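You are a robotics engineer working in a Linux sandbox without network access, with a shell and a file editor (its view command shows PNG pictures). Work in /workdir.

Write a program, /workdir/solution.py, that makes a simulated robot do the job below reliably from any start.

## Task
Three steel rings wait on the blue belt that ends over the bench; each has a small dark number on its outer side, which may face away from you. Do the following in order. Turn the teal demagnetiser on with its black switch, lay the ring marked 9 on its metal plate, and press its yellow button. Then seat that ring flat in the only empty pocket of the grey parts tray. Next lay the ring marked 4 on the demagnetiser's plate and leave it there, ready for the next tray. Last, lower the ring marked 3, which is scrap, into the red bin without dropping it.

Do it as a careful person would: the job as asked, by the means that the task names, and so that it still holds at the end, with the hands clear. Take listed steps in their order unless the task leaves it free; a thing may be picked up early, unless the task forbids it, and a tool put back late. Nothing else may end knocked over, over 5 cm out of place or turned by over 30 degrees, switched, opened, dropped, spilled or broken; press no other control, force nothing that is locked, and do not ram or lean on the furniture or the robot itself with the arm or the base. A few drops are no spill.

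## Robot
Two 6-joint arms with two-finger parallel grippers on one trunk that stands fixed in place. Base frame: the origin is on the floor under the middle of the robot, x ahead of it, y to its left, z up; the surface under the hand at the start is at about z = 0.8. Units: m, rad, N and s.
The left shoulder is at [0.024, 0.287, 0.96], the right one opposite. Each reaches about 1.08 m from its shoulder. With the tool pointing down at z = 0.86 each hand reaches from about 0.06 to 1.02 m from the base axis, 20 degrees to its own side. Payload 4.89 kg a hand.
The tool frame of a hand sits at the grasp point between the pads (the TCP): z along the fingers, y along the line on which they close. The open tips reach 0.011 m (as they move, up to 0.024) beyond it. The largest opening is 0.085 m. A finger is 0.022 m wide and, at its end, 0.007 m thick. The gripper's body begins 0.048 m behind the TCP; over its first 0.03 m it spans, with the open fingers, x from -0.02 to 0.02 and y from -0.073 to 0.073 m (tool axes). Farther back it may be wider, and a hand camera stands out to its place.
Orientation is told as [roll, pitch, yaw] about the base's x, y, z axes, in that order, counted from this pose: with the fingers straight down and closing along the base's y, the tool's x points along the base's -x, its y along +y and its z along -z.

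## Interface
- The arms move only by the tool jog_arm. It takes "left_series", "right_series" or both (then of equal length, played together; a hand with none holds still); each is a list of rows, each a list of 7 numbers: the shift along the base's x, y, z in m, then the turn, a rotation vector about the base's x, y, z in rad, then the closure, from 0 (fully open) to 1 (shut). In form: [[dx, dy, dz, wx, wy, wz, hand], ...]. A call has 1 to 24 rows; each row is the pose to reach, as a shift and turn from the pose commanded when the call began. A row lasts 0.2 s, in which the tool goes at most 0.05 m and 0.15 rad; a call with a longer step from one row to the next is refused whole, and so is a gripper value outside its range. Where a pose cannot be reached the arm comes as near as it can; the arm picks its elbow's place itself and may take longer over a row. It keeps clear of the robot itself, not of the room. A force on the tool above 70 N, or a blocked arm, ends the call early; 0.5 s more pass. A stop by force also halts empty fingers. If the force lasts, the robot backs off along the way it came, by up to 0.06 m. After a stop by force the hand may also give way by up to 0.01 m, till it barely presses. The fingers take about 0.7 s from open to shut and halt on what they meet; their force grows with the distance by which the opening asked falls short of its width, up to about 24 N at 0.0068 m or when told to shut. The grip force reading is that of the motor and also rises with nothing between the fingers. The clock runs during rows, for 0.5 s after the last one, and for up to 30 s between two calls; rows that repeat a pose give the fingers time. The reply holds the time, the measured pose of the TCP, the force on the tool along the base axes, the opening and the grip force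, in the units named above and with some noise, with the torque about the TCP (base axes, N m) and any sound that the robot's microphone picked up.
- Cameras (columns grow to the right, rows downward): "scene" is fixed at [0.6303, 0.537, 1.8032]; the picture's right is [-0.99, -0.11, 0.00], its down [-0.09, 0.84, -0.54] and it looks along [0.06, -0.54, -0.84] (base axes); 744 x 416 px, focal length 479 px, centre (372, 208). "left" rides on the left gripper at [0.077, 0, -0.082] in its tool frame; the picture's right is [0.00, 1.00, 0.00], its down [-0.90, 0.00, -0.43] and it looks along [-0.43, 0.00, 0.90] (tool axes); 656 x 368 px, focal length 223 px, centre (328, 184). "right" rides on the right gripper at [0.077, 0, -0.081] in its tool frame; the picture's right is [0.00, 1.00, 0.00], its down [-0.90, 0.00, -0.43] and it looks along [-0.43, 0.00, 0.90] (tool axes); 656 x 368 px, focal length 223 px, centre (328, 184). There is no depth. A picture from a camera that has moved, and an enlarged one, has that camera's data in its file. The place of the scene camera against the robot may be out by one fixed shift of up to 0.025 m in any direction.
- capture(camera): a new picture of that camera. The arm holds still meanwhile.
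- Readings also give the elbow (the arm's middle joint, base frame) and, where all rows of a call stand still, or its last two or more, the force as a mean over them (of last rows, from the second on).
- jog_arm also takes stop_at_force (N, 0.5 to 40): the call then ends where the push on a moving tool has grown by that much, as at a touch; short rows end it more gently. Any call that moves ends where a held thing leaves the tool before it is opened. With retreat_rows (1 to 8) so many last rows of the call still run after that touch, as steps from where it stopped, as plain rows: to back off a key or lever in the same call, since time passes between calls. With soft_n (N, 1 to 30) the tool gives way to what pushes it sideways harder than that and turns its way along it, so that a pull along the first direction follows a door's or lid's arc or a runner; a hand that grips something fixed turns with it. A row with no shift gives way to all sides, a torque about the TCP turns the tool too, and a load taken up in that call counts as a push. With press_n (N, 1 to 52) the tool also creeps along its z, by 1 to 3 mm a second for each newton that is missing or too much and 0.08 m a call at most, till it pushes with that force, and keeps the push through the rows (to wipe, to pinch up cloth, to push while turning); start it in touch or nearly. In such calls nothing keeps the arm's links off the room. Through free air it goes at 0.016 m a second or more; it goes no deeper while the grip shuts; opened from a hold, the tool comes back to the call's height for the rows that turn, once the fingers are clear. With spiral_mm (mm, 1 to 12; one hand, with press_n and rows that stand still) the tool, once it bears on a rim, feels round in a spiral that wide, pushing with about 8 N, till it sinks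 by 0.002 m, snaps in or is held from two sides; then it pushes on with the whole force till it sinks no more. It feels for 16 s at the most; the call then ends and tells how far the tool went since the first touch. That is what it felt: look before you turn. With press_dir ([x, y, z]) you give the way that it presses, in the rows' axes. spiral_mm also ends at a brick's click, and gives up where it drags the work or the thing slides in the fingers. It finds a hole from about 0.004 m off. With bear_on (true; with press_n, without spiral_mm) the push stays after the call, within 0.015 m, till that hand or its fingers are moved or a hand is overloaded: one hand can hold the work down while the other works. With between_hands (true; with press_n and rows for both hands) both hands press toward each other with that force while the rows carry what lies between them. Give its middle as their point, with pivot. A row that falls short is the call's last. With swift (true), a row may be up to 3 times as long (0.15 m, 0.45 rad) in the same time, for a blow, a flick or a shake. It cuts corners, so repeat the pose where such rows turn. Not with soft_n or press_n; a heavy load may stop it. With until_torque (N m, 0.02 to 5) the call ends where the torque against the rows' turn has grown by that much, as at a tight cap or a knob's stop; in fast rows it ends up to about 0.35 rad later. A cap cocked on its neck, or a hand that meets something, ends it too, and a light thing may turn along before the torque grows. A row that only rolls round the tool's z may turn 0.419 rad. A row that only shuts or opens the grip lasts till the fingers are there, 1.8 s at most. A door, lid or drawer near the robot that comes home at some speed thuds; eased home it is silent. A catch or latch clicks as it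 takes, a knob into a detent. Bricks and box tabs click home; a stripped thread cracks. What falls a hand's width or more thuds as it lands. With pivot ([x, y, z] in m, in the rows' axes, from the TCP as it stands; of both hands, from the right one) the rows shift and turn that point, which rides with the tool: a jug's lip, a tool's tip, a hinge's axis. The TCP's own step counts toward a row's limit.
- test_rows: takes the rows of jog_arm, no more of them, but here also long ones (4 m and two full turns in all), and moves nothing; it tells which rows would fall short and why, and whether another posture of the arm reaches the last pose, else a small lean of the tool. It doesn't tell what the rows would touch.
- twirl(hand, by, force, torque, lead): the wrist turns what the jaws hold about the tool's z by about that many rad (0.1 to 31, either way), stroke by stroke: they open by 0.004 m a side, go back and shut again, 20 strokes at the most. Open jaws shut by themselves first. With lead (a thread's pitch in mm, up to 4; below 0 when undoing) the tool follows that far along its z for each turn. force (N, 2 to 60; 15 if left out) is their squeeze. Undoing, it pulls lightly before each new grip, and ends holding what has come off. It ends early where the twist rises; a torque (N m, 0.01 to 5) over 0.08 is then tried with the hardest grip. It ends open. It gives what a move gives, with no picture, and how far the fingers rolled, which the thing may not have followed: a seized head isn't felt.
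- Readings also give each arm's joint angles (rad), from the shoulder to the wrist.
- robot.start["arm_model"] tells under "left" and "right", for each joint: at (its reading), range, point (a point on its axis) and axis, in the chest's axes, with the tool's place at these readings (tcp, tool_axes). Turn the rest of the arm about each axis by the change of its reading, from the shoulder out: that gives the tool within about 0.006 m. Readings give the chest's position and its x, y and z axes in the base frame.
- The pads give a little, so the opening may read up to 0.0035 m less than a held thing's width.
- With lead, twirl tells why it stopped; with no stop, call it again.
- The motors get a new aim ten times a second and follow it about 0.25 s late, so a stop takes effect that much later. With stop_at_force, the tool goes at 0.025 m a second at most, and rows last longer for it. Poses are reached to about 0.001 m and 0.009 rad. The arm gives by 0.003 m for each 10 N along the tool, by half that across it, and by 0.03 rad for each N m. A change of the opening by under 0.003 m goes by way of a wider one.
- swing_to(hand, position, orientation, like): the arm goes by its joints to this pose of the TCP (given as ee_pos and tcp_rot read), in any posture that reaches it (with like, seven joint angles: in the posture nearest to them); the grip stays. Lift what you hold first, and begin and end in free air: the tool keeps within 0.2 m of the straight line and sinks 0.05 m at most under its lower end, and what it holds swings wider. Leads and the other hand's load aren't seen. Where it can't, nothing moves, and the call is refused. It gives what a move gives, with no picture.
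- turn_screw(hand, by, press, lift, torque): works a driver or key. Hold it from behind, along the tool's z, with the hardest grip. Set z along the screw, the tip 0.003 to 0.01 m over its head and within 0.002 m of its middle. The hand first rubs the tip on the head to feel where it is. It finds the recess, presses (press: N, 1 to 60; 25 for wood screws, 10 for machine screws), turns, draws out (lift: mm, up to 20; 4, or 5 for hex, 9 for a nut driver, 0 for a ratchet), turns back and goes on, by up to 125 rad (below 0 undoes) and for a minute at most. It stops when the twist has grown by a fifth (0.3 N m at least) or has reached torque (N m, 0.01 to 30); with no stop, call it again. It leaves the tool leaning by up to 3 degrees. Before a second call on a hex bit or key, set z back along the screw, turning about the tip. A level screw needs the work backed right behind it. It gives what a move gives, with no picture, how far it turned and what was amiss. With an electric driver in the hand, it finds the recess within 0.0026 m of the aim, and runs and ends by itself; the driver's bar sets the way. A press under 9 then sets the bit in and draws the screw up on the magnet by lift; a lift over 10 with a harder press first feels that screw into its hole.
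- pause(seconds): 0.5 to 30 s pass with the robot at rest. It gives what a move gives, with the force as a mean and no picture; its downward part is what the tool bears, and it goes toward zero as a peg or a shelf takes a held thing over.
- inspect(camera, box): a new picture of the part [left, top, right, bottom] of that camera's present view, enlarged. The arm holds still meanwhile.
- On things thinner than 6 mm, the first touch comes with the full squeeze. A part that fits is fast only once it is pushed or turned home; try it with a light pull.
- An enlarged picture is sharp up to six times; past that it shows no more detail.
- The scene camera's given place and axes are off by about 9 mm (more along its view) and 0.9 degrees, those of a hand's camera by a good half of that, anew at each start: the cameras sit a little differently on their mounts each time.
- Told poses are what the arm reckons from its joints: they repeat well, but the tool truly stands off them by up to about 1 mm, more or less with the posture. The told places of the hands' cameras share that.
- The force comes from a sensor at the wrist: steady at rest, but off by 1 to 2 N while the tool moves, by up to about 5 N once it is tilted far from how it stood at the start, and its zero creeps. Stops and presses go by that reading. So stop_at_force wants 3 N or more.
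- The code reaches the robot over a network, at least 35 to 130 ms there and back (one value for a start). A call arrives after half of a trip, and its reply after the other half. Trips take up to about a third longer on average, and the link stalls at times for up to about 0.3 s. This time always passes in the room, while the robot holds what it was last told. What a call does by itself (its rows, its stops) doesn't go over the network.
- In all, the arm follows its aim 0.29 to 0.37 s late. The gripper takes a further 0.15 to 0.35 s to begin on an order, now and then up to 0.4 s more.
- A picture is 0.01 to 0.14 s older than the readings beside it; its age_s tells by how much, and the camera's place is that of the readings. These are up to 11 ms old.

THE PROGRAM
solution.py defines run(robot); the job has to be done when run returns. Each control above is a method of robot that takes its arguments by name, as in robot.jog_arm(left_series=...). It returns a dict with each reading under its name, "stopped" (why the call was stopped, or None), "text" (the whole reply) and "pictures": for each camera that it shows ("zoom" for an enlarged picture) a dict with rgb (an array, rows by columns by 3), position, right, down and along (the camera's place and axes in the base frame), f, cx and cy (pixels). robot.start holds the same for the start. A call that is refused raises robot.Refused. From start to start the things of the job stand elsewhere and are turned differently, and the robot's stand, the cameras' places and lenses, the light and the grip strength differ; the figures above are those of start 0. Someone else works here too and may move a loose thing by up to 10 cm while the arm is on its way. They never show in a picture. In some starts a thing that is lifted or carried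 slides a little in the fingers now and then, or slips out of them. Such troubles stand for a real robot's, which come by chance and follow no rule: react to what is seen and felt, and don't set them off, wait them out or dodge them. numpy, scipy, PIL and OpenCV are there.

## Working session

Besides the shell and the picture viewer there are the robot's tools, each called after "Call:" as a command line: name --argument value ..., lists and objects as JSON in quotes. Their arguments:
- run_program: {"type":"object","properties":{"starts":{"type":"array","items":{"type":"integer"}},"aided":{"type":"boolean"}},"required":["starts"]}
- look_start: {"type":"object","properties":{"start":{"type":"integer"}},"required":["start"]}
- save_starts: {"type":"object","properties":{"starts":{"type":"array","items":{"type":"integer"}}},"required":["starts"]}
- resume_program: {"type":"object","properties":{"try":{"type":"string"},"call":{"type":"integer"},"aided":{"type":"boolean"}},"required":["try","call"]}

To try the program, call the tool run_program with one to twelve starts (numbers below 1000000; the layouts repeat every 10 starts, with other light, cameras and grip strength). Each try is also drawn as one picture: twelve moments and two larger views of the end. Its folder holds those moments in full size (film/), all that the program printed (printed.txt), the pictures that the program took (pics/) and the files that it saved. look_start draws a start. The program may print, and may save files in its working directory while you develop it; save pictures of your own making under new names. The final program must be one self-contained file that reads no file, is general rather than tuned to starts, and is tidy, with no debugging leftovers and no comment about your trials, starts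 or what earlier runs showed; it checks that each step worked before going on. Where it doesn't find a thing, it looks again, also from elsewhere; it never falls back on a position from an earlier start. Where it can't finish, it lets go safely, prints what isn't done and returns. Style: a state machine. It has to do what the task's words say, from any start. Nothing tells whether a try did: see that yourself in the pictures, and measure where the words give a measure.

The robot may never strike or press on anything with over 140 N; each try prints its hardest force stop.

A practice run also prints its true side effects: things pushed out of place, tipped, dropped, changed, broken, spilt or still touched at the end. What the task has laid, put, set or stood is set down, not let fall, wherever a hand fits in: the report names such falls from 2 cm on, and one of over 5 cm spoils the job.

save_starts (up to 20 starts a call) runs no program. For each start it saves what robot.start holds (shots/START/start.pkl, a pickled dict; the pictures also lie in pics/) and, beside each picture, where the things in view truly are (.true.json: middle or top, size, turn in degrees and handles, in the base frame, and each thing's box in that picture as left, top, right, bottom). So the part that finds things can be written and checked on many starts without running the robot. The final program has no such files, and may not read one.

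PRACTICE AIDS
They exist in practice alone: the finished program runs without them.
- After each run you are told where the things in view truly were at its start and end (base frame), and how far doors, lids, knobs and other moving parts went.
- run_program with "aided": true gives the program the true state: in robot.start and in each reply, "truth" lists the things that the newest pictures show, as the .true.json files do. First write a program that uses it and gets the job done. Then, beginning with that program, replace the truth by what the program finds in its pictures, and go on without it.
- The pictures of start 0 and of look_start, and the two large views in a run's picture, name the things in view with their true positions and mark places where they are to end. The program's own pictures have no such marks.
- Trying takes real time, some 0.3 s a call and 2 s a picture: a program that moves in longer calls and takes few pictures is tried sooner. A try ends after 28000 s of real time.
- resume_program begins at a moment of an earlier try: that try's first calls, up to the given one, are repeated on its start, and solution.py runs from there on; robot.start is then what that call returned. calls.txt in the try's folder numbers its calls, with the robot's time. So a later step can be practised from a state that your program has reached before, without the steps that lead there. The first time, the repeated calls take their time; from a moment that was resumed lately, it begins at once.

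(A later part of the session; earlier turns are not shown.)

```bash
cd /workdir && sed -n 950,1340p solution.py
```

```text
HOOK_LEAN, HOOK_END_LEAN = rad(57), rad(49)
HOOK_PULL = 0.08
HOVER = 0.055
CLEAR_Z = BENCH_Z + 0.125
SURE_DIGIT = 0.76


@dataclass(eq=False)
class Ring:
    """One of the three rings of the job."""
    seen: Sighting
    number: int = None
    likeness: dict = field(default_factory=lambda: dict.fromkeys(STROKES, 0.0))
    searched: np.ndarray = field(default_factory=lambda: np.zeros(len(SECTORS), bool))
    hindered: list = field(default_factory=list)
    lost: bool = False

    def __str__(self):
        return "an unread ring" if self.number is None else f"ring {self.number}"

    def grip(self, depth, heading, lean):
        """The pose that holds it so far under its top face, with this lean against its axis."""
        pitch = self.seen.pitch(heading) if self.seen.tilt > rad(3) else 0.0
        return make_pose(self.seen.top - depth * self.seen.axes[:, 2], heading, lean - pitch)


@dataclass
class Seat:
    """Where a ring's foot is to rest, and how the hand may stand as it sets it there."""
    name: str
    foot: np.ndarray
    headings: np.ndarray
    leans: np.ndarray
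    depth: float = 0.005
    shift: float = 0.0
    entry: float = 0.012
    reach: float = 0.02
    wrist_z: float = EASY_WRIST_Z
    recheck: callable = None

    def spot(self, heading):
        return self.foot + self.shift * unit(heading)

    def bears(self, ring):
        """Whether a sighted ring lies flat on this seat."""
        height = ring.top[2] - RING_H - self.foot[2]
        return gap(ring.top, self.foot) < self.reach and ring.tilt < rad(4) and abs(height) < 0.005


@dataclass
class Transfer:
    hand: Hand
    pick_heading: float
    lean: float
    seat: Seat
    seat_heading: float


class Job:
    """A state machine: each state does one step, checks it and names the next."""

    def __init__(self, robot):
        self.robot = robot
        self.left, self.right = Hand(robot, "left"), Hand(robot, "right")
        self.belt = self.demagnetiser = self.tray = self.bin = None
        self.rings = []
        self.holder = self.magnetic_figures = None
        self.undone = ["switch the demagnetiser on", "lay ring 9 on the plate", "press the yellow button",
                       "seat ring 9 in the tray", "lay ring 4 on the plate", "lower ring 3 into the bin"]

    # ---- the states

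    def run(self):
        state, failures = self.find_equipment, 0
        while state is not None:
            try:
                state, failures = state(), 0
            except Exception as trouble:
                failures += 1
                print(f"{state.__name__}: {trouble}")
                self.let_go()
                if failures >= 8:
                    break
        for hand in (self.left, self.right):
            self.attempt(self.park, hand)
        print("Not done: " + "; ".join(self.undone) if self.undone else "The job is done.")

    def find_equipment(self):
        self.use(self.left)
        self.locate_tray(self.left)
        if not self.left.calibrated:
            middle = np.mean([ring.top for ring in self.tray.rings], axis=0)
            self.calibrate(self.left, min(self.tray.rings, key=lambda ring: gap(ring.top, middle)))
            self.locate_tray(self.left)
        self.locate_demagnetiser()
        return self.switch_on

    def switch_on(self):
        self.use(self.left)
        pointing = self.read_switch()
        if not self.is_on(pointing):
            self.turn_switch(pointing)
            if not self.is_on(self.read_switch()):
                raise Trouble("the switch does not point to ON")
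        self.tick("switch the demagnetiser on")
        return self.find_belt_rings

    def find_belt_rings(self):
        self.use(self.right)
        self.locate_belt_rings()
        if not self.right.calibrated:
            self.calibrate(self.right, self.rings[0].seen)
            self.locate_belt_rings()
        self.locate_bin(self.right)
        return self.read_numbers

    def read_numbers(self):
        self.use(self.right)
        for ring in self.rings:
            if ring.lost:
                self.search(ring)
        while not self.assign_numbers():
            pose = self.best_reading_pose()
            if pose is None:
                self.turn_unread_ring()
                raise Trouble("two numbers were out of sight, so a ring was turned round")
            self.right.travel(pose)
            self.read_from_here()
        return self.lay_first_ring

    def lay_first_ring(self):
        self.deliver(self.ring(9), self.plate_seat)
        self.tick("lay ring 9 on the plate")
        return self.pulse

    def pulse(self):
        self.use(self.left)
        if not self.rests_on(self.ring(9), self.plate_seat(), self.left):
            return self.lay_first_ring
        figures = self.read_display()
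        if self.magnetic_figures is None:
            self.magnetic_figures = figures
        self.press_button()
        figures = self.read_display()
        if not self.rests_on(self.ring(9), self.plate_seat(), self.left):
            return self.lay_first_ring
        if same_figures(self.magnetic_figures, figures):
            raise Trouble("the display shows the same field as before the press")
        self.tick("press the yellow button")
        return self.seat_first_ring

    def seat_first_ring(self):
        self.deliver(self.ring(9), self.pocket_seat)
        self.tick("seat ring 9 in the tray")
        return self.lay_second_ring

    def lay_second_ring(self):
        self.deliver(self.ring(4), self.plate_seat)
        self.tick("lay ring 4 on the plate")
        return self.scrap_third_ring

    def scrap_third_ring(self):
        self.use(self.right)
        self.locate_bin(self.right)
        self.deliver(self.ring(3), self.bin_seat)
        self.tick("lower ring 3 into the bin")
        return self.check_all

    def check_all(self):
        self.use(self.left)
        if not self.rests_on(self.ring(4), self.plate_seat(), self.left):
            self.deliver(self.ring(4), self.plate_seat)
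        return None

    def tick(self, step):
        if step in self.undone:
            self.undone.remove(step)
        print(f"Done: {step}.")

    def ring(self, number):
        return next(ring for ring in self.rings if ring.number == number)

    # ---- sharing the room, and stopping safely

    def park(self, hand):
        side = 1 if hand is self.left else -1
        home = make_pose((0.5, side * 0.42, BENCH_Z + 0.36), np.pi)
        if gap(hand.pose, home) > 0.02:
            hand.travel(home, 0.048)

    def use(self, hand):
        self.park(self.left if hand is self.right else self.right)

    def attempt(self, action, *arguments):
        try:
            action(*arguments)
        except Exception as trouble:
            print(f"{action.__name__}: {trouble}")

    def let_go(self):
        """After trouble: put down what is held, open both hands and lift them clear."""
        if self.holder is not None:
            self.attempt(self.put_aside, *self.holder)
        for hand in (self.left, self.right):
            self.attempt(self.clear, hand)
        self.holder = None

    def clear(self, hand):
        """Lift a hand and open it; fingers that hold something open first."""
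        if hand.closure > 0 and hand.read("opening") > 0.002:
            hand.set_opening(MAX_OPENING)
        if hand.pose[2] < CARRY_Z - 0.005:
            hand.line(raised(hand.pose, CARRY_Z), 0.02)
        if hand.closure > 0:
            hand.set_opening(MAX_OPENING)

    def put_aside(self, hand, ring):
        """Set a held ring down on the belt or where it was taken from, at the last by touch alone."""
        ring.lost = True
        origin = Seat("its old place", ring.seen.top - RING_H * UP, ALL_HEADINGS, ALL_LEANS, wrist_z=LEAST_WRIST_Z)
        over = hand.pose
        for seat in [*self.belt_seats(ring)[:2], origin]:
            options = self.drops(hand, ring, seat, hand.pose[4]) if self.grips_ring(hand) else []
            if options:
                over = make_pose(np.append(seat.foot[:2], CARRY_Z), min(options)[1], hand.pose[4])
                self.attempt(self.set_down, hand, ring, seat, over[3])
        if self.holder is not None:
            if hand.closure > 0 and hand.read("opening") > 0.004:
                self.attempt(hand.travel, over, 0.03)
                hand.line(raised(hand.pose, BENCH_Z), 0.003, stop_at_force=4)
            ring.seen = Sighting(np.append(hand.pose[:2], BELT_Z), LEVEL)

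    # ---- finding things

    def lookouts(self, hand, near):
        """Go through poses that look down on a place and then round about it, a picture at each."""
        outward = bearing(near[:2] - hand.chain.base[:2])
        spreads = [(0, 0), (0, 0), (-1, 0), (1, 0), (0, -1), (0, 1)]
        for k, (along, aside) in enumerate(spreads):
            target = near + 0.13 * (along * unit(0) + aside * unit(np.pi / 2))
            headings = (np.pi, np.pi / 2, outward + 0.5) if k != 1 else (np.pi / 2, outward + 0.5)
            for back, heading in itertools.product(np.arange(0.0, 0.35, 0.08), headings):
                place = target - back * unit(outward) + 0.01 * unit(heading)
                pose = make_pose((place[0], place[1], max(near[2] + 0.2, CARRY_Z + 0.04)), heading)
                if hand.can_go(pose):
                    hand.travel(pose, 0.048 if self.holder is None else 0.03)
                    yield hand.look()
                    break

    def rough_place(self, colour, z, least_area):
        """Where the largest patch of a colour is, by any camera; the hands go looking if need be."""
        def views():
            yield View.of(self.robot.capture(camera="scene")["pictures"]["scene"])
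            yield self.left.look()
            yield self.right.look()
            for hand in (self.right, self.left) if self.holder is None else ():
                self.use(hand)
                yield from self.lookouts(hand, np.array([0.55, 0.5 * hand.chain.base[1], BENCH_Z + 0.15]))

        for view in views():
            place = coloured_patch(view, colour, z, least_area)
            if place is not None:
                return place
        raise Trouble(f"nothing {colour.__name__} is to be seen")

    def locate_demagnetiser(self):
        near = self.rough_place(teal, CASE_Z, 0.008)
        self.use(self.left)
        for view in self.lookouts(self.left, near):
            self.demagnetiser = find_demagnetiser(view, near)
            if self.demagnetiser is not None:
                return
        raise Trouble("the demagnetiser's plate and controls were not made out")

    def rings_in(self, hand, view, near, any_tip=False):
        """The rings round a place in a picture, and in an enlarged one of that place."""
        plan, close = Plan.around(near, 0.3, 0.0007), hand.zoom(near, 0.16)
        rings = list(find_rings(close, plan, LEVEL, any_tip)) if close is not None else []
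        return merged(rings, find_rings(view, plan, LEVEL, any_tip))

    def locate_tray(self, hand):
        """The tray, known by its five rings; at first it is sought on the bench before the hand."""
        near = np.append(hand.pose[:2] + (0.07, 0.0), POCKET_Z + RING_H)
        if self.tray is not None:
            near = np.mean([ring.top for ring in self.tray.rings] + [self.tray.pocket + RING_H * UP], axis=0)
        for _ in range(2):
            rings = []
            for view in self.lookouts(hand, near):
                fresh = [ring for ring in self.rings_in(hand, view, near) if abs(ring.top[2] - near[2]) < 0.015]
                rings = merged(fresh, rings)
                tray = find_tray(rings[:9])
                if tray is not None:
                    self.tray = tray
                    return
            if rings:
                near = np.mean([ring.top for ring in rings], axis=0)
        raise Trouble("no tray with one empty pocket was found")

    def locate_belt_rings(self):
        hand = self.right
        if self.belt is None:
            near = np.array([0.65, 0.65 * hand.chain.base[1], BELT_Z + 0.08])
            views = itertools.chain([hand.look()], self.lookouts(hand, near))
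            self.belt = next(filter(None, map(find_belt, views)), None)
            if self.belt is None:
                raise Trouble("the blue belt was not found")
        found = []
        for k, along in enumerate((0.28, 0.38, 0.12, 0.28)):
            pose = make_pose(self.belt.place(along, -0.03, 0.2), self.belt.heading + np.pi / 2)
            if not hand.can_go(pose):
                continue
            hand.travel(pose, 0.048)
            view = hand.look()
            if k == 0:
                self.belt = find_belt(view) or self.belt
            ends = np.array([self.belt.place(a, side) for a in (0.0, 0.85) for side in (-0.07, 0.07)])
            plan = Plan(ends.min(axis=0), ends.max(axis=0), BELT_Z + RING_H, 0.0007)
            tiles = [self.belt.place(along + d, 0, RING_H) for d in (-0.2, 0, 0.2, 0.35)] if k else []
            for picture in itertools.chain([view], filter(None, (hand.zoom(tile, 0.12) for tile in tiles))):
                found = merged(list(filter(self.belt.carries, find_rings(picture, plan))), found)
                if len(found) >= 3:
                    found.sort(key=lambda ring: self.belt.local(ring.top)[0])
                    self.rings = [Ring(ring) for ring in found[:3]]
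                    return
        raise Trouble(f"only {len(found)} rings were found on the belt")

    def hidden_pixels(self, hand, view):
        """The part of a hand's picture that its fingers and a held ring cover."""
        columns, rows = np.meshgrid(np.arange(view.size[0]), np.arange(view.size[1]))
        hidden = behind_fingers(view, np.stack([columns, rows], -1)).astype(np.uint8)
        if self.holder is not None:
            held = Sighting(hand.pose[:3] + 0.008 * UP, LEVEL)
            outline = view.project(held.wall(SECTORS[:, None], np.array([0.0, RING_H + 0.008]), RING_R + 0.006))
            cv2.fillConvexPoly(hidden, cv2.convexHull(outline.reshape(-1, 2).astype(np.int32)), 1)
        return hidden > 0

    def locate_bin(self, hand):
        for _ in range(2):
            near = self.bin.foot if self.bin is not None else self.rough_place(red, BENCH_Z + 0.07, 0.012)
            if self.holder is None:
                self.use(hand)
            for view in self.lookouts(hand, np.append(near[:2], BENCH_Z + BIN_SIZE[2])):
                found = find_bin(view, near, self.hidden_pixels(hand, view))
                if found is not None and view.shows(found.panels()).mean() > 0.7:
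                    self.bin = found
                    return
            self.bin = None
        raise Trouble("the red bin was not made out")

    def sight(self, hand, expected, within=0.02, half=0.055):
        """The ring near an expected pose, from an enlarged picture: (view, sighting), or None."""
        view = hand.zoom(expected.top, half)
        if view is not None:
            for ring in find_rings(view, Plan.around(expected.top, half + 0.01, 0.0007), expected.axes, True):
                if np.linalg.norm(ring.top - expected.top) < within:
                    return view, ring
        return None

    def calibrate(self, hand, ring):
        """Learn how the camera sits on its mount, by looking at one ring from several sides."""
        hand.mount, track = np.zeros(6), []
        azimuth = hand.chain.azimuth(ring.top)
        for heading, height, lean in ((200, 0.15, 0), (200, 0.065, 0), (115, 0.065, 0), (30, 0.065, 0),
                                      (30, 0.065, 30)):
            pose = make_pose(ring.top + height * UP, azimuth + rad(heading), rad(lean))
            if track and hand.chain.follows([hand.pose, hand.chain.unwound(pose)], hand.joints):
                hand.move(pose, 0.048)
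            elif hand.can_go(pose):
                hand.travel(pose, 0.048)
            track += filter(None, [self.sight(hand, Sighting(ring.top, LEVEL), 0.03, 0.065)])
        mount, misfit = fit_mount([track]) if len(track) >= 4 else (None, np.inf)
        if misfit > 0.9:
            raise Trouble(f"the {hand.side} camera's views of a ring do not agree")
        hand.mount, hand.calibrated = mount, True

    def search(self, ring):
        """Find a ring that is not where it was: it is the nearest one that is no other known ring."""
        near = ring.seen.top
        level = np.append(near[:2], (BENCH_Z + BELT_Z) / 2 + RING_H)
        known = [other.seen for other in self.rings if other is not ring] + self.tray.rings
        for hand in sorted((self.left, self.right), key=lambda hand: gap(near, hand.chain.base)):
            self.use(hand)
            for view in self.lookouts(hand, near):
                for seen in sorted(self.rings_in(hand, view, level, True), key=lambda s: gap(s.top, near)):
                    stranger = all(np.linalg.norm(seen.top - other.top) > 0.02 for other in known)
                    closer = self.sight(hand, seen, 0.03) if stranger else None
                    if closer is not None:
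                        ring.seen, ring.lost = closer[1], False
                        if gap(ring.seen.top, near) > 0.005:
                            ring.hindered = []
                        return
```

```bash
cd /workdir && sed -n 1340,1721p solution.py
```

```text
                        return
        raise Trouble(f"{ring} was not found again")

    # ---- reading the numbers

    def assign_numbers(self):
        """Give the rings their numbers once two are read beyond doubt; the third follows."""
        read = {}
        for ring in self.rings:
            (second, _), (score, digit) = sorted((v, k) for k, v in ring.likeness.items())[-2:]
            ring.number = digit if score > SURE_DIGIT and score > second + 0.12 else None
            if ring.number is not None:
                read.setdefault(digit, []).append(ring)
        for doubles in (group for group in read.values() if len(group) > 1):
            for ring in doubles:
                ring.number, ring.likeness = None, dict.fromkeys(STROKES, 0.0)
                ring.searched[:] = False
        missing = set(STROKES) - {ring.number for ring in self.rings}
        if len(missing) == 1:
            self.ring(None).number = missing.pop()
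        return not missing

    def fresh_sectors(self, view, ring):
        others = [other.seen for other in self.rings if other is not ring]
        return legible_sectors(view, ring.seen, others) & ~ring.searched

    def best_reading_pose(self):
        """The pose that shows the most unsearched wall for the least travel, or None."""
        hand, here, options = self.right, self.right.pose, []
        unread = [ring for ring in self.rings if ring.number is None]
        for ring, around, distance, askew in itertools.product(
                unread, rad(np.arange(0, 360, 30)), (0.13, 0.17, 0.22), rad([-80, -50, 0, 50, 80])):
            heading = around + askew
            place = ring.seen.top + distance * unit(around) - CAMERA_IN_TOOL[0] * unit(heading)
            pose = hand.chain.unwound(make_pose((place[0], place[1], CARRY_Z), heading))
            if self.belt.local(pose)[1] > -0.13:
                view = hand.camera_at(pose)
                gain = sum(np.count_nonzero(self.fresh_sectors(view, other)) for other in unread)
                if gain >= 2:
                    options.append((-gain / (1 + stride(here, pose)), len(options), pose))
        return next((pose for _, _, pose in sorted(options) if hand.can_go(pose)), None)

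    def read_from_here(self):
        hand = self.right
        for ring in self.rings:
            fresh = self.fresh_sectors(hand.camera_at(hand.pose), ring)
            if ring.number is not None or not fresh.any():
                continue
            found = self.sight(hand, ring.seen)
            if found is None:
                before = ring.seen
                self.search(ring)
                if gap(before.top, ring.seen.top) < 0.005:
                    ring.searched |= fresh
                return
            view, ring.seen = found
            ring.searched |= fresh
            scores = digit_likeness(view, ring.seen)
            if max(scores.values()) > max(ring.likeness.values()):
                ring.likeness = scores

    def turn_unread_ring(self):
        """Set an unread ring down on a clear stretch of the belt with its hidden side turned out."""
        for ring in sorted(self.rings, key=lambda ring: gap(ring.seen.top, self.right.chain.base)):
            own = Seat("the belt", ring.seen.top - RING_H * UP, ALL_HEADINGS, ALL_LEANS, wrist_z=LEAST_WRIST_Z)
            for seat in [*self.belt_seats(ring), own] if ring.number is None else []:
                transfer = self.plan(ring, seat, wanted_turn=rad(130))
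                if transfer is not None:
                    ring.searched[:] = False
                    return self.carry_out(ring, transfer)

    # ---- the demagnetiser's controls

    def read_switch(self):
        """Look straight down on the switch; gives the way that it points."""
        hand, case = self.left, self.demagnetiser
        for heading in case.off_bearing + np.pi + rad([0, -70, 70, -110, 110]):
            place = case.switch - CAMERA_IN_TOOL[0] * unit(heading)
            pose = make_pose((place[0], place[1], CARRY_Z), heading)
            if not hand.can_go(pose):
                continue
            hand.travel(pose)
            view = hand.zoom(case.switch + 0.02 * UP, 0.045)
            foot = find_knob(view, case.switch, 0.04, 0.00025) if view is not None else None
            pointing = switch_bearing(view, foot) if foot is not None else None
            if pointing is not None:
                case.switch = foot
                return pointing
        raise Trouble("the switch's pointer was not made out")

    def is_on(self, pointing):
        return abs(wrap(pointing - self.demagnetiser.off_bearing - Demagnetiser.throw)) < rad(12)

    def turn_switch(self, pointing):
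        hand, foot = self.left, self.demagnetiser.switch
        grip = hand.chain.unwound(make_pose(foot + (Demagnetiser.handle_height + 0.009) * UP, pointing + np.pi))
        hand.travel(raised(grip, grip[2] + 0.03))
        hand.set_opening(0.028)
        if hand.line(grip, 0.004, stop_at_force=5):
            raise Trouble("the fingers met something above the switch")
        hand.set_opening(0.0)
        if not 0.003 < hand.read("opening") < 0.014:
            raise Trouble("the switch's handle is not between the fingers")
        angle = wrap(self.demagnetiser.off_bearing + Demagnetiser.throw + rad(-3) - pointing)
        hand.line(hand.pose + [0, 0, 0, angle, 0], 0.02, until_torque=0.6)
        hand.set_opening(0.028)
        hand.move(raised(hand.pose, grip[2] + 0.04), 0.02)
        hand.set_opening(MAX_OPENING)

    def read_display(self):
        """Look at the gauss display from over the button, always from the same pose."""
        hand, case = self.left, self.demagnetiser
        hand.travel(make_pose(np.append(case.button[:2], CARRY_Z), case.off_bearing + np.pi))
        view = hand.zoom(case.display, 0.04)
        if view is None:
            raise Trouble("the display is out of sight")
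        return display_figures(view, case)

    def press_button(self):
        hand, case = self.left, self.demagnetiser
        view = hand.zoom(case.button + 0.02 * UP, 0.04)
        foot = find_button(view, case.button) if view is not None else None
        if foot is None:
            raise Trouble("the yellow button was not seen")
        touching = make_pose(foot + (Demagnetiser.button_height + 0.024) * UP, case.off_bearing + np.pi)
        hand.set_opening(0.0)
        hand.move(raised(touching, touching[2] + 0.006), 0.03)
        hand.line(raised(touching, touching[2] - 0.012), 0.001, stop_at_force=12)
        hand.move(raised(touching, touching[2] + 0.03), 0.02)
        hand.set_opening(MAX_OPENING)
        self.robot.pause(seconds=4.0)

    # ---- planning a transfer

    def plate_seat(self):
        return Seat("the plate", self.demagnetiser.plate, ALL_HEADINGS, ALL_LEANS)

    def pocket_seat(self):
        """The fingers go into two corners of the pocket, with the camera over one of its neighbours."""
        diagonals = [heading for heading in self.tray.heading + rad([45, 135, 225, 315])
                     if any((ring.top - self.tray.pocket) @ unit(heading) > 0.03 for ring in self.tray.rings)]
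        return Seat("the pocket", self.tray.pocket, diagonals, rad([0, 8, 15]),
                    depth=0.0005, entry=0.035, reach=0.008, recheck=self.recheck_pocket)

    def bin_seat(self):
        """The jaws lie along the bin; the lean lifts the camera over its rim."""
        across = self.bin.heading + rad([90, -90])
        return Seat("the bin", self.bin.foot + Bin.floor_height * UP, across, np.array([BIN_LEAN]),
                    depth=0.002, shift=BIN_SHIFT, entry=BIN_SIZE[2] + 0.01, reach=0.1, recheck=self.recheck_bin)

    def belt_seats(self, ring):
        """Clear places on the belt's near part, the clearest first."""
        def room(place):
            return min([0.17] + [gap(place, other.seen.top) for other in self.rings if other is not ring])

        places = [self.belt.place(along) for along in (0.16, 0.2, 0.12, 0.24, 0.28, 0.09, 0.32)]
        return [Seat("the belt", place, ALL_HEADINGS, ALL_LEANS, wrist_z=LEAST_WRIST_Z)
                for place in sorted(places, key=room, reverse=True) if room(place) > 0.1]

    def clearance(self, pose, ring):
        """How near the open gripper comes at this pose to the things that are known."""
        blocks = self.belt.blocks() + self.demagnetiser.blocks()
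        if self.bin is not None and not self.bin.holds(pose[:3]):
            blocks.append(self.bin.block())
        others = [other.seen for other in self.rings if other is not ring] + self.tray.rings
        blocks += [Block(other.top, 0.0, (0, 0), RING_R) for other in others]
        corners = pose[:3] + GRIPPER_CORNERS @ tool_axes(pose).T
        return min(block.distance(corners).min() for block in blocks)

    def stances(self, hand, ring, poses, least_wrist_z):
        """(cost, heading) of those of the poses in which the hand can hold the ring."""
        options = []
        for pose in map(hand.chain.unwound, poses):
            roll = abs(pose[3] - hand.chain.azimuth(pose) - np.pi)
            clearance = self.clearance(pose, ring)
            if roll > rad(168) or clearance < -0.002:
                continue
            bend, _ = hand.chain.posture(raised(pose, max(CARRY_Z, pose[2] + HOVER)))
            wrist_z = hand.chain.posture(pose)[1] if bend > LEAST_BEND else 0.0
            if wrist_z > least_wrist_z:
                shortfalls = np.maximum([0.006 - clearance, EASY_BEND - bend, EASY_WRIST_Z - wrist_z], 0)
                options.append((shortfalls @ [1000, 10, 200], pose[3]))
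        return options

    def picks(self, hand, ring, depth, lean):
        """The jaws close along a level diameter, and rather not along one that was tried in vain."""
        headings = [h for h in ALL_HEADINGS if abs(ring.seen.pitch(h + np.pi / 2)) < rad(6)]
        options = self.stances(hand, ring, [ring.grip(depth, h, lean) for h in headings], LEAST_WRIST_Z)
        return [(cost + 4 * np.sum(np.cos(h - np.array(ring.hindered)) ** 8), h) for cost, h in options]

    def drops(self, hand, ring, seat, lean):
        poses = [make_pose(seat.spot(h) + (RING_H - seat.depth) * UP, h, lean) for h in seat.headings]
        return self.stances(hand, ring, poses, seat.wrist_z)

    def plan(self, ring, seat, wanted_turn=None):
        """The hand, lean and headings that take a ring to a seat in one go, or None."""
        best = None
        for lean, hand in itertools.product(seat.leans, (self.left, self.right)):
            farthest = max(gap(ring.seen.top, hand.chain.base), gap(seat.foot, hand.chain.base))
            if farthest > 0.91 + 0.25 * np.sin(lean + ring.seen.tilt):
                continue
            if best is not None and best[0] < 3 * lean:
                break
            drops = self.drops(hand, ring, seat, lean)
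            picks = self.picks(hand, ring, seat.depth, lean) if drops else []
            for (pick_cost, pick), (drop_cost, drop) in itertools.product(picks, drops):
                turning = abs(drop - pick)
                cost = pick_cost + drop_cost + 3 * lean + 0.1 * abs(pick - hand.pose[3])
                cost += 0.3 * turning if wanted_turn is None else 2 * abs(turning - wanted_turn)
                if best is None or cost < best[0]:
                    best = cost, Transfer(hand, pick, lean, seat, drop)

    # ---- moving a ring

    def deliver(self, ring, seat_now):
        """Bring a ring to a seat; by way of the belt's near part if no one grip serves for both ends."""
        if ring.lost:
            self.search(ring)
        if seat_now().bears(ring.seen):
            return
        transfer = self.plan(ring, seat_now())
        if transfer is None:
            first = next(filter(None, (self.plan(ring, seat) for seat in self.belt_seats(ring))), None)
            if first is not None:
                self.carry_out(ring, first)
            elif self.belt.carries(ring.seen) and gap(ring.seen.top, self.right.chain.base) > 1.0:
                self.draw_nearer(ring)
            transfer = self.plan(ring, seat_now())
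        if transfer is None:
            ring.lost = True
            raise Trouble(f"no grip takes {ring} to {seat_now().name}")
        self.carry_out(ring, transfer)

    def draw_nearer(self, ring):
        """Hook a ring that the jaws cannot reach with the shut fingertips, and slide it along the belt."""
        hand, back = self.right, -unit(self.belt.heading)
        heading = hand.chain.azimuth(ring.seen.top) + rad(15)

        def fingertips(short, height, lean=HOOK_LEAN):
            pose = make_pose(ring.seen.top + short * back + height * UP, heading, lean)
            return make_pose(pose[:3] - tool_axes(pose) @ SHUT_TIP_IN_TOOL, heading, lean)

        def shortfall():
            for short in (0.012, 0.015, 0.018, 0.021):
                if hand.can_go(fingertips(short, 0.025), STRETCHED_BEND):
                    return short
            ring.lost = True
            raise Trouble(f"{ring} is out of reach")

        self.use(hand)
        hand.travel(fingertips(shortfall(), 0.025), 0.048)
        self.confirm(hand, ring, 0.012)
        short = shortfall()
        hand.move(fingertips(short, 0.025), 0.02)
        hand.set_opening(0.0)
        hand.line(fingertips(short, -0.009), 0.002, stop_at_force=5)
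        height = hand.pose[2] - fingertips(short, 0.0)[2]
        hand.line(fingertips(short + HOOK_PULL, height, HOOK_END_LEAN), 0.005, stop_at_force=20)
        ring.seen = Sighting(ring.seen.top + HOOK_PULL * back, ring.seen.axes)
        self.clear(hand)
        self.confirm(hand, ring, 0.03)

    def carry_out(self, ring, transfer):
        self.use(transfer.hand)
        self.pick_up(ring, transfer)
        self.set_down(transfer.hand, ring, transfer.seat, transfer.seat_heading)

    def grips_ring(self, hand):
        return hand.closure > 0 and abs(hand.read("opening") - 2 * RING_R + 0.001) < 0.004

    def confirm(self, hand, ring, within):
        """Look at a ring once more; if it has gone from its place, it has to be sought."""
        found = self.sight(hand, ring.seen, within)
        if found is None:
            ring.lost = True
            raise Trouble(f"{ring} is not where it was")
        ring.seen = found[1]

    def pick_up(self, ring, transfer):
        hand = transfer.hand

        def grip(height=0.0):
            pose = ring.grip(transfer.seat.depth, transfer.pick_heading, transfer.lean)
            return raised(pose, pose[2] + height)

        hover = max(HOVER, CLEAR_Z - grip()[2])
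        ring.hindered.append(transfer.pick_heading)
        hand.travel(grip(hover), 0.048)
        for height, within in ((0.027, 0.012), (0.0, 0.004)):
            self.confirm(hand, ring, within)
            hand.move(raised(grip(), hand.pose[2]), 0.02)
            if hand.line(grip(height), 0.004, stop_at_force=5):
                hand.line(grip(hover), 0.02)
                self.confirm(hand, ring, 0.003)
                raise Trouble(f"the hand met something beside {ring}")
        self.confirm(hand, ring, 0.003)
        hand.set_opening(0.0)
        self.holder = hand, ring
        if not self.grips_ring(hand):
            raise Trouble(f"{ring} is not between the fingers")
        hand.move(raised(hand.pose, max(CARRY_Z, hand.pose[2] + HOVER)), 0.015)

    def holding_pose(self, hand, spot, heading):
        """The pose that puts the held ring's foot level on a spot, by how it now lies in the fingers."""
        expected = Sighting(hand.pose[:3] + 0.003 * UP, LEVEL)
        found = self.sight(hand, expected, 0.03) if self.grips_ring(hand) else None
        if found is None:
            raise Trouble("the ring no longer sits well in the fingers")
        held, axes = found[1], hand.axes
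        top, normal = axes.T @ (held.top - hand.pose[:3]), axes.T @ held.axes[:, 2]
        pose = make_pose(spot, heading, np.arctan2(normal[0], -normal[2]))
        pose[:3] += RING_H * UP - tool_axes(pose) @ (top * [1, 0, 1])
        return pose

    def set_down(self, hand, ring, seat, heading):
        steady = False
        for _ in range(4):
            goal = self.holding_pose(hand, seat.spot(heading), heading)
            hand.travel(raised(goal, goal[2] + seat.entry + 0.035), 0.03)
            moved = seat.recheck(hand) if seat.recheck and not steady else None
            if moved is None:
                break
            steady, seat = gap(moved.foot, seat.foot) < 0.003, moved
            options = self.drops(hand, ring, seat, goal[4])
            if not options:
                raise Trouble(f"{seat.name} now needs another grip")
            heading = min(options, key=lambda option: option[0] + abs(option[1] - heading))[1]
        else:
            raise Trouble(f"{seat.name} does not stay in its place")
        goal = self.holding_pose(hand, seat.spot(heading), heading)
        hand.move(raised(goal, goal[2] + seat.entry), 0.015)
        stopped = seat.entry > 0.02 and hand.line(raised(goal, goal[2] + 0.008), 0.005, stop_at_force=5)
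        stopped = stopped or hand.line(raised(goal, goal[2] - 0.008), 0.0015, stop_at_force=5)
        height = hand.pose[2] - goal[2]
        if not stopped or height > 0.004 or not self.grips_ring(hand):
            hand.line(raised(goal, goal[2] + seat.entry + 0.02), 0.015)
            raise Trouble(f"{ring} did not come to rest on {seat.name} ({1000 * height:.0f} mm off)")
        hand.set_opening(MAX_OPENING)
        self.holder = None
        ring.seen = Sighting(seat.spot(heading) + RING_H * UP, LEVEL)
        ring.lost, ring.hindered = False, []
        hand.move(raised(hand.pose, goal[2] + 0.03), 0.01)
        hand.move(raised(hand.pose, goal[2] + max(HOVER, seat.entry)), 0.02)
        self.confirm(hand, ring, 0.02)
        if not seat.bears(ring.seen):
            raise Trouble(f"{ring} does not lie flat on {seat.name}")

    def recheck_pocket(self, hand):
        """The tray is loose: gives its pocket anew if the rings in it are not where they were, else None."""
        level = self.tray.pocket + RING_H * UP
        for seen in find_rings(hand.look(), Plan.around(level, 0.2, 0.0007)):
            in_place = any(gap(seen.top, known.top) < 0.003 for known in self.tray.rings)
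            if in_place and abs(seen.top[2] - level[2]) < 0.012:
                return None
        self.locate_tray(hand)
        return self.pocket_seat()

    def recheck_bin(self, hand):
        """The bin is loose: gives its seat anew if it is not where it was, else None."""
        view = hand.look()
        found = find_bin(view, self.bin.foot, self.hidden_pixels(hand, view))
        if found is not None and gap(found.foot, self.bin.foot) < 0.005 and abs(
                wrap(found.heading - self.bin.heading, np.pi)) < rad(3):
            return None
        self.locate_bin(hand)
        return self.bin_seat()

    def rests_on(self, ring, seat, hand):
        """Look whether a ring still lies on its seat."""
        view = hand.camera_at(hand.pose)
        outline = ring.seen.wall(SECTORS, 0.0)
        if not past_fingers(view, outline).all() or view.local(ring.seen.top)[2] > 0.3:
            next(self.lookouts(hand, ring.seen.top), None)
        found = self.sight(hand, ring.seen)
        ring.lost = found is None
        ring.seen = found[1] if found else ring.seen
        return not ring.lost and seat.bears(ring.seen)


def run(robot):
    Job(robot).run()
```

Call:
run_program --starts '[3100,4211,5322,6433,17544,28655,39766,140877,251988,362099,473206,984703]'

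```text
start 3100: the program ran to its end; ended at 305 s after 189 calls; force stops 0; side effects: none; picture: runs/020_start3100/film.png
truly, at the start (base frame, m): demagnetiser switch middle [0.822, 0.33, 0.862], turned to 0.0 degrees (shut 0.0, open 60.0); steel ring middle [1.081, -0.205, 0.893], turned 82.0 degrees; demagnetiser plate top [0.82, 0.2, 0.85], turned -90.0 degrees; demagnetiser pulse button middle [0.768, 0.318, 0.856], slid to -0.0 (shut 0.0, open 0.004); third tray pocket top [0.559, 0.157, 0.805], turned -90.0 degrees; steel ring middle [0.745, -0.216, 0.893], turned 111.0 degrees; steel ring middle [0.581, -0.218, 0.893], turned 106.0 degrees; reject bin top [0.323, -0.296, 0.804], turned -154.0 degrees; steel ring middle [0.559, 0.25, 0.818], turned -90.0 degrees; steel ring middle [0.559, 0.343, 0.818], turned -90.0 degrees; parts tray middle [0.605, 0.25, 0.809], turned -90.0 degrees; steel ring middle [0.652, 0.25, 0.818], turned -22.0 degrees; steel ring middle [0.652, 0.157, 0.818], turned -90.0 degrees; steel ring middle [0.652, 0.343, 0.818], turned -39.0 degrees; bench scale tare button middle [0.524, 0.465, 0.819], slid to -0.0 (shut 0.0, open 0.002); reject bin middle [0.323, -0.296, 0.862], turned -154.0 degrees
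truly, at the end (base frame, m): demagnetiser switch middle [0.822, 0.33, 0.862], turned to 60.0 degrees (shut 0.0, open 60.0); steel ring middle [0.56, 0.157, 0.818], turned 128.0 degrees; demagnetiser plate top [0.82, 0.2, 0.85], turned -90.0 degrees; demagnetiser pulse button middle [0.768, 0.318, 0.856], slid to -0.0 (shut 0.0, open 0.004); third tray pocket top [0.559, 0.157, 0.805], turned -90.0 degrees; steel ring middle [0.821, 0.2, 0.863], turned 111.0 degrees; steel ring middle [0.306, -0.303, 0.817], turned 107.0 degrees; reject bin top [0.323, -0.296, 0.804], turned -154.0 degrees; steel ring middle [0.559, 0.343, 0.818], turned -90.0 degrees; bench scale middle [0.61, 0.52, 0.809], turned -90.0 degrees; height gauge lever middle [0.648, -0.693, 0.938], turned to -0.0 degrees (shut 0.0, open 60.0); reject bin middle [0.323, -0.296, 0.862], turned -154.0 degrees; steel ring middle [0.652, 0.343, 0.818], turned -39.0 degrees; steel ring middle [0.559, 0.25, 0.818], turned -90.0 degrees; parts tray middle [0.605, 0.25, 0.809], turned -90.0 degrees; steel ring middle [0.652, 0.25, 0.818], turned -22.0 degrees
truly, parts that move: demagnetiser switch turns from 0 (shut) to 60 (open) degrees: 0 at the start, 0 to 60 on the way, 60 at the end; demagnetiser pulse button slides from 0 (shut) to 4 (open) mm: -0 at the start, -0 to 3.5 on the way, -0 at the end; bench scale tare button slides from 0 (shut) to 2 (open) mm: -0 at the start, -0 to -0 on the way, -0 at the end; height gauge lever turns from 0 (shut) to 60 (open) degrees: -0 at the start, -0 to -0 on the way, -0 at the end; ramp roller turns from 0 (shut) to 360 (open) degrees: 0 at the start, 0 to 0 on the way, 0 at the end; ramp roller turns from 0 (shut) to 360 (open) degrees: 0 at the start, 0 to 0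 on the way, 0 at the end; ramp roller turns from 0 (shut) to 360 (open) degrees: 0 at the start, 0 to 0 on the way, 0 at the end; ramp roller turns from 0 (shut) to 360 (open) degrees: 0 at the start, 0 to 0 on the way, 0 at the end
Done: switch the demagnetiser on.
Done: lay ring 9 on the plate.
Done: press the yellow button.
Done: seat ring 9 in the tray.
Done: lay ring 4 on the plate.
Done: lower ring 3 into the bin.
The job is done.

start 4211: the program ran to its end; ended at 304 s after 191 calls; force stops 0; side effects: none; picture: runs/020_start4211/film.png
truly, at the start (base frame, m): demagnetiser switch middle [0.822, 0.23, 0.862], turned to 0.0 degrees (shut 0.0, open 60.0); steel ring middle [0.872, -0.29, 0.893], turned -146.0 degrees; demagnetiser plate top [0.82, 0.1, 0.85], turned -90.0 degrees; demagnetiser pulse button middle [0.768, 0.218, 0.856], slid to -0.0 (shut 0.0, open 0.004); third tray pocket top [0.559, 0.057, 0.805], turned -90.0 degrees; steel ring middle [0.752, -0.339, 0.893], turned 88.0 degrees; steel ring middle [0.649, -0.325, 0.893], turned -169.0 degrees; reject bin top [0.333, -0.416, 0.804], turned -158.0 degrees; steel ring middle [0.559, 0.243, 0.818], turned -90.0 degrees; steel ring middle [0.559, 0.15, 0.818], turned -90.0 degrees; steel ring middle [0.652, 0.243, 0.818], turned -39.0 degrees; parts tray middle [0.605, 0.15, 0.809], turned -90.0 degrees; bench scale tare button middle [0.524, 0.365, 0.819], slid to -0.0 (shut 0.0, open 0.002); steel ring middle [0.652, 0.15, 0.818], turned -22.0 degrees; steel ring middle [0.652, 0.057, 0.818], turned -90.0 degrees; bench scale middle [0.61, 0.42, 0.809], turned -90.0 degrees
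truly, at the end (base frame, m): demagnetiser switch middle [0.822, 0.23, 0.862], turned to 60.0 degrees (shut 0.0, open 60.0); steel ring middle [0.558, 0.058, 0.818], turned -146.0 degrees; demagnetiser plate top [0.82, 0.1, 0.85], turned -90.0 degrees; demagnetiser pulse button middle [0.768, 0.218, 0.856], slid to -0.0 (shut 0.0, open 0.004); third tray pocket top [0.559, 0.057, 0.805], turned -90.0 degrees; steel ring middle [0.819, 0.101, 0.863], turned 88.0 degrees; steel ring middle [0.314, -0.422, 0.817], turned -167.0 degrees; reject bin top [0.333, -0.416, 0.804], turned -158.0 degrees; reject bin middle [0.333, -0.416, 0.862], turned -158.0 degrees; bench scale middle [0.61, 0.42, 0.809], turned -90.0 degrees; steel ring middle [0.559, 0.243, 0.818], turned -90.0 degrees; steel ring middle [0.652, 0.243, 0.818], turned -39.0 degrees; steel ring middle [0.559, 0.15, 0.818], turned -90.0 degrees; spray bottle trigger middle [0.883, 0.595, 1.025], turned to -0.0 degrees (shut 0.0, open 20.0)
truly, parts that move: demagnetiser switch turns from 0 (shut) to 60 (open) degrees: 0 at the start, 0 to 60 on the way, 60 at the end; demagnetiser pulse button slides from 0 (shut) to 4 (open) mm: -0 at the start, -0 to 3.4 on the way, -0 at the end; bench scale tare button slides from 0 (shut) to 2 (open) mm: -0 at the start, -0 to -0 on the way, -0 at the end; spray bottle trigger turns from 0 (shut) to 20 (open) degrees: -0 at the start, -0 to -0 on the way, -0 at the end; ramp roller turns from 0 (shut) to 360 (open) degrees: 0 at the start, 0 to 0 on the way, 0 at the end; ramp roller turns from 0 (shut) to 360 (open) degrees: 0 at the start, 0 to 0 on the way, 0 at the end; ramp roller turns from 0 (shut) to 360 (open) degrees: 0 at the start, 0 to 0 on the way, 0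 at the end; ramp roller turns from 0 (shut) to 360 (open) degrees: 0 at the start, 0 to 0 on the way, 0 at the end
Done: switch the demagnetiser on.
Done: lay ring 9 on the plate.
Done: press the yellow button.
Done: seat ring 9 in the tray.
Done: lay ring 4 on the plate.
Done: lower ring 3 into the bin.
The job is done.

start 5322: the program ran to its end; ended at 324 s after 195 calls; force stops 0; side effects: none; picture: runs/020_start5322/film.png
truly, at the start (base frame, m): demagnetiser switch middle [0.772, 0.28, 0.862], turned to 0.0 degrees (shut 0.0, open 60.0); steel ring middle [1.107, -0.283, 0.893], turned 177.0 degrees; demagnetiser plate top [0.77, 0.15, 0.85], turned -90.0 degrees; demagnetiser pulse button middle [0.718, 0.268, 0.856], slid to -0.0 (shut 0.0, open 0.004); third tray pocket top [0.509, 0.107, 0.805], turned -90.0 degrees; steel ring middle [0.679, -0.269, 0.893], turned -86.0 degrees; steel ring middle [0.504, -0.257, 0.893], turned -167.0 degrees; reject bin top [0.314, -0.358, 0.804], turned 170.0 degrees; steel ring middle [0.509, 0.2, 0.818], turned -90.0 degrees; steel ring middle [0.509, 0.293, 0.818], turned -90.0 degrees; parts tray middle [0.555, 0.2, 0.809], turned -90.0 degrees; steel ring middle [0.602, 0.2, 0.818], turned -22.0 degrees; reject bin middle [0.314, -0.358, 0.862], turned 170.0 degrees; steel ring middle [0.602, 0.107, 0.818], turned -90.0 degrees
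truly, at the end (base frame, m): demagnetiser switch middle [0.772, 0.28, 0.862], turned to 60.0 degrees (shut 0.0, open 60.0); steel ring middle [0.509, 0.107, 0.818], turned -122.0 degrees; demagnetiser plate top [0.77, 0.15, 0.85], turned -90.0 degrees; demagnetiser pulse button middle [0.718, 0.268, 0.856], slid to -0.0 (shut 0.0, open 0.004); third tray pocket top [0.509, 0.107, 0.805], turned -90.0 degrees; steel ring middle [0.77, 0.149, 0.863], turned -87.0 degrees; steel ring middle [0.298, -0.354, 0.817], turned -167.0 degrees; reject bin top [0.314, -0.358, 0.804], turned 170.0 degrees; bench scale tare button middle [0.474, 0.415, 0.819], slid to -0.0 (shut 0.0, open 0.002); bench scale middle [0.56, 0.47, 0.809], turned -90.0 degrees; steel ring middle [0.509, 0.293, 0.818], turned -90.0 degrees; reject bin middle [0.314, -0.358, 0.862], turned 170.0 degrees; steel ring middle [0.602, 0.293, 0.818], turned -39.0 degrees; height gauge lever middle [0.598, -0.743, 0.938], turned to -0.0 degrees (shut 0.0, open 60.0); steel ring middle [0.509, 0.2, 0.818], turned -90.0 degrees; steel ring middle [0.602, 0.2, 0.818], turned -22.0 degrees
truly, parts that move: demagnetiser switch turns from 0 (shut) to 60 (open) degrees: 0 at the start, 0 to 60 on the way, 60 at the end; demagnetiser pulse button slides from 0 (shut) to 4 (open) mm: -0 at the start, -0 to 3.5 on the way, -0 at the end; height gauge lever turns from 0 (shut) to 60 (open) degrees: -0 at the start, -0 to -0 on the way, -0 at the end; gauge platen slides from 0 (shut) to 55 (open) mm: -0 at the start, -0 to -0 on the way, -0 at the end; bench scale tare button slides from 0 (shut) to 2 (open) mm: -0 at the start, -0 to -0 on the way, -0 at the end; ramp roller turns from 0 (shut) to 360 (open) degrees: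 0 at the start, 0 to 0 on the way, 0 at the end; ramp roller turns from 0 (shut) to 360 (open) degrees: 0 at the start, 0 to 0 on the way, 0 at the end; ramp roller turns from 0 (shut) to 360 (open) degrees: 0 at the start, 0 to 0 on the way, 0 at the end
Done: switch the demagnetiser on.
Done: lay ring 9 on the plate.
Done: press the yellow button.
seat_first_ring: ring 9 is not where it was
Done: seat ring 9 in the tray.
Done: lay ring 4 on the plate.
Done: lower ring 3 into the bin.
The job is done.

start 6433: the program ran to its end; ended at 289 s after 188 calls; force stops 0; side effects: none; picture: runs/020_start6433/film.png
truly, at the start (base frame, m): demagnetiser switch middle [0.822, 0.23, 0.862], turned to 0.0 degrees (shut 0.0, open 60.0); steel ring middle [0.862, -0.298, 0.893], turned -127.0 degrees; demagnetiser plate top [0.82, 0.1, 0.85], turned -90.0 degrees; demagnetiser pulse button middle [0.768, 0.218, 0.856], slid to -0.0 (shut 0.0, open 0.004); third tray pocket top [0.559, 0.057, 0.805], turned -90.0 degrees; steel ring middle [0.73, -0.294, 0.893], turned 31.0 degrees; steel ring middle [0.57, -0.285, 0.893], turned 101.0 degrees; reject bin top [0.331, -0.288, 0.804], turned 165.0 degrees; steel ring middle [0.559, 0.15, 0.818], turned -90.0 degrees; steel ring middle [0.559, 0.243, 0.818], turned -90.0 degrees; steel ring middle [0.652, 0.15, 0.818], turned -22.0 degrees; parts tray middle [0.605, 0.15, 0.809], turned -90.0 degrees; steel ring middle [0.652, 0.243, 0.818], turned -39.0 degrees; steel ring middle [0.652, 0.057, 0.818], turned -90.0 degrees; bench scale tare button middle [0.524, 0.365, 0.819], slid to -0.0 (shut 0.0, open 0.002); reject bin middle [0.331, -0.288, 0.862], turned 165.0 degrees
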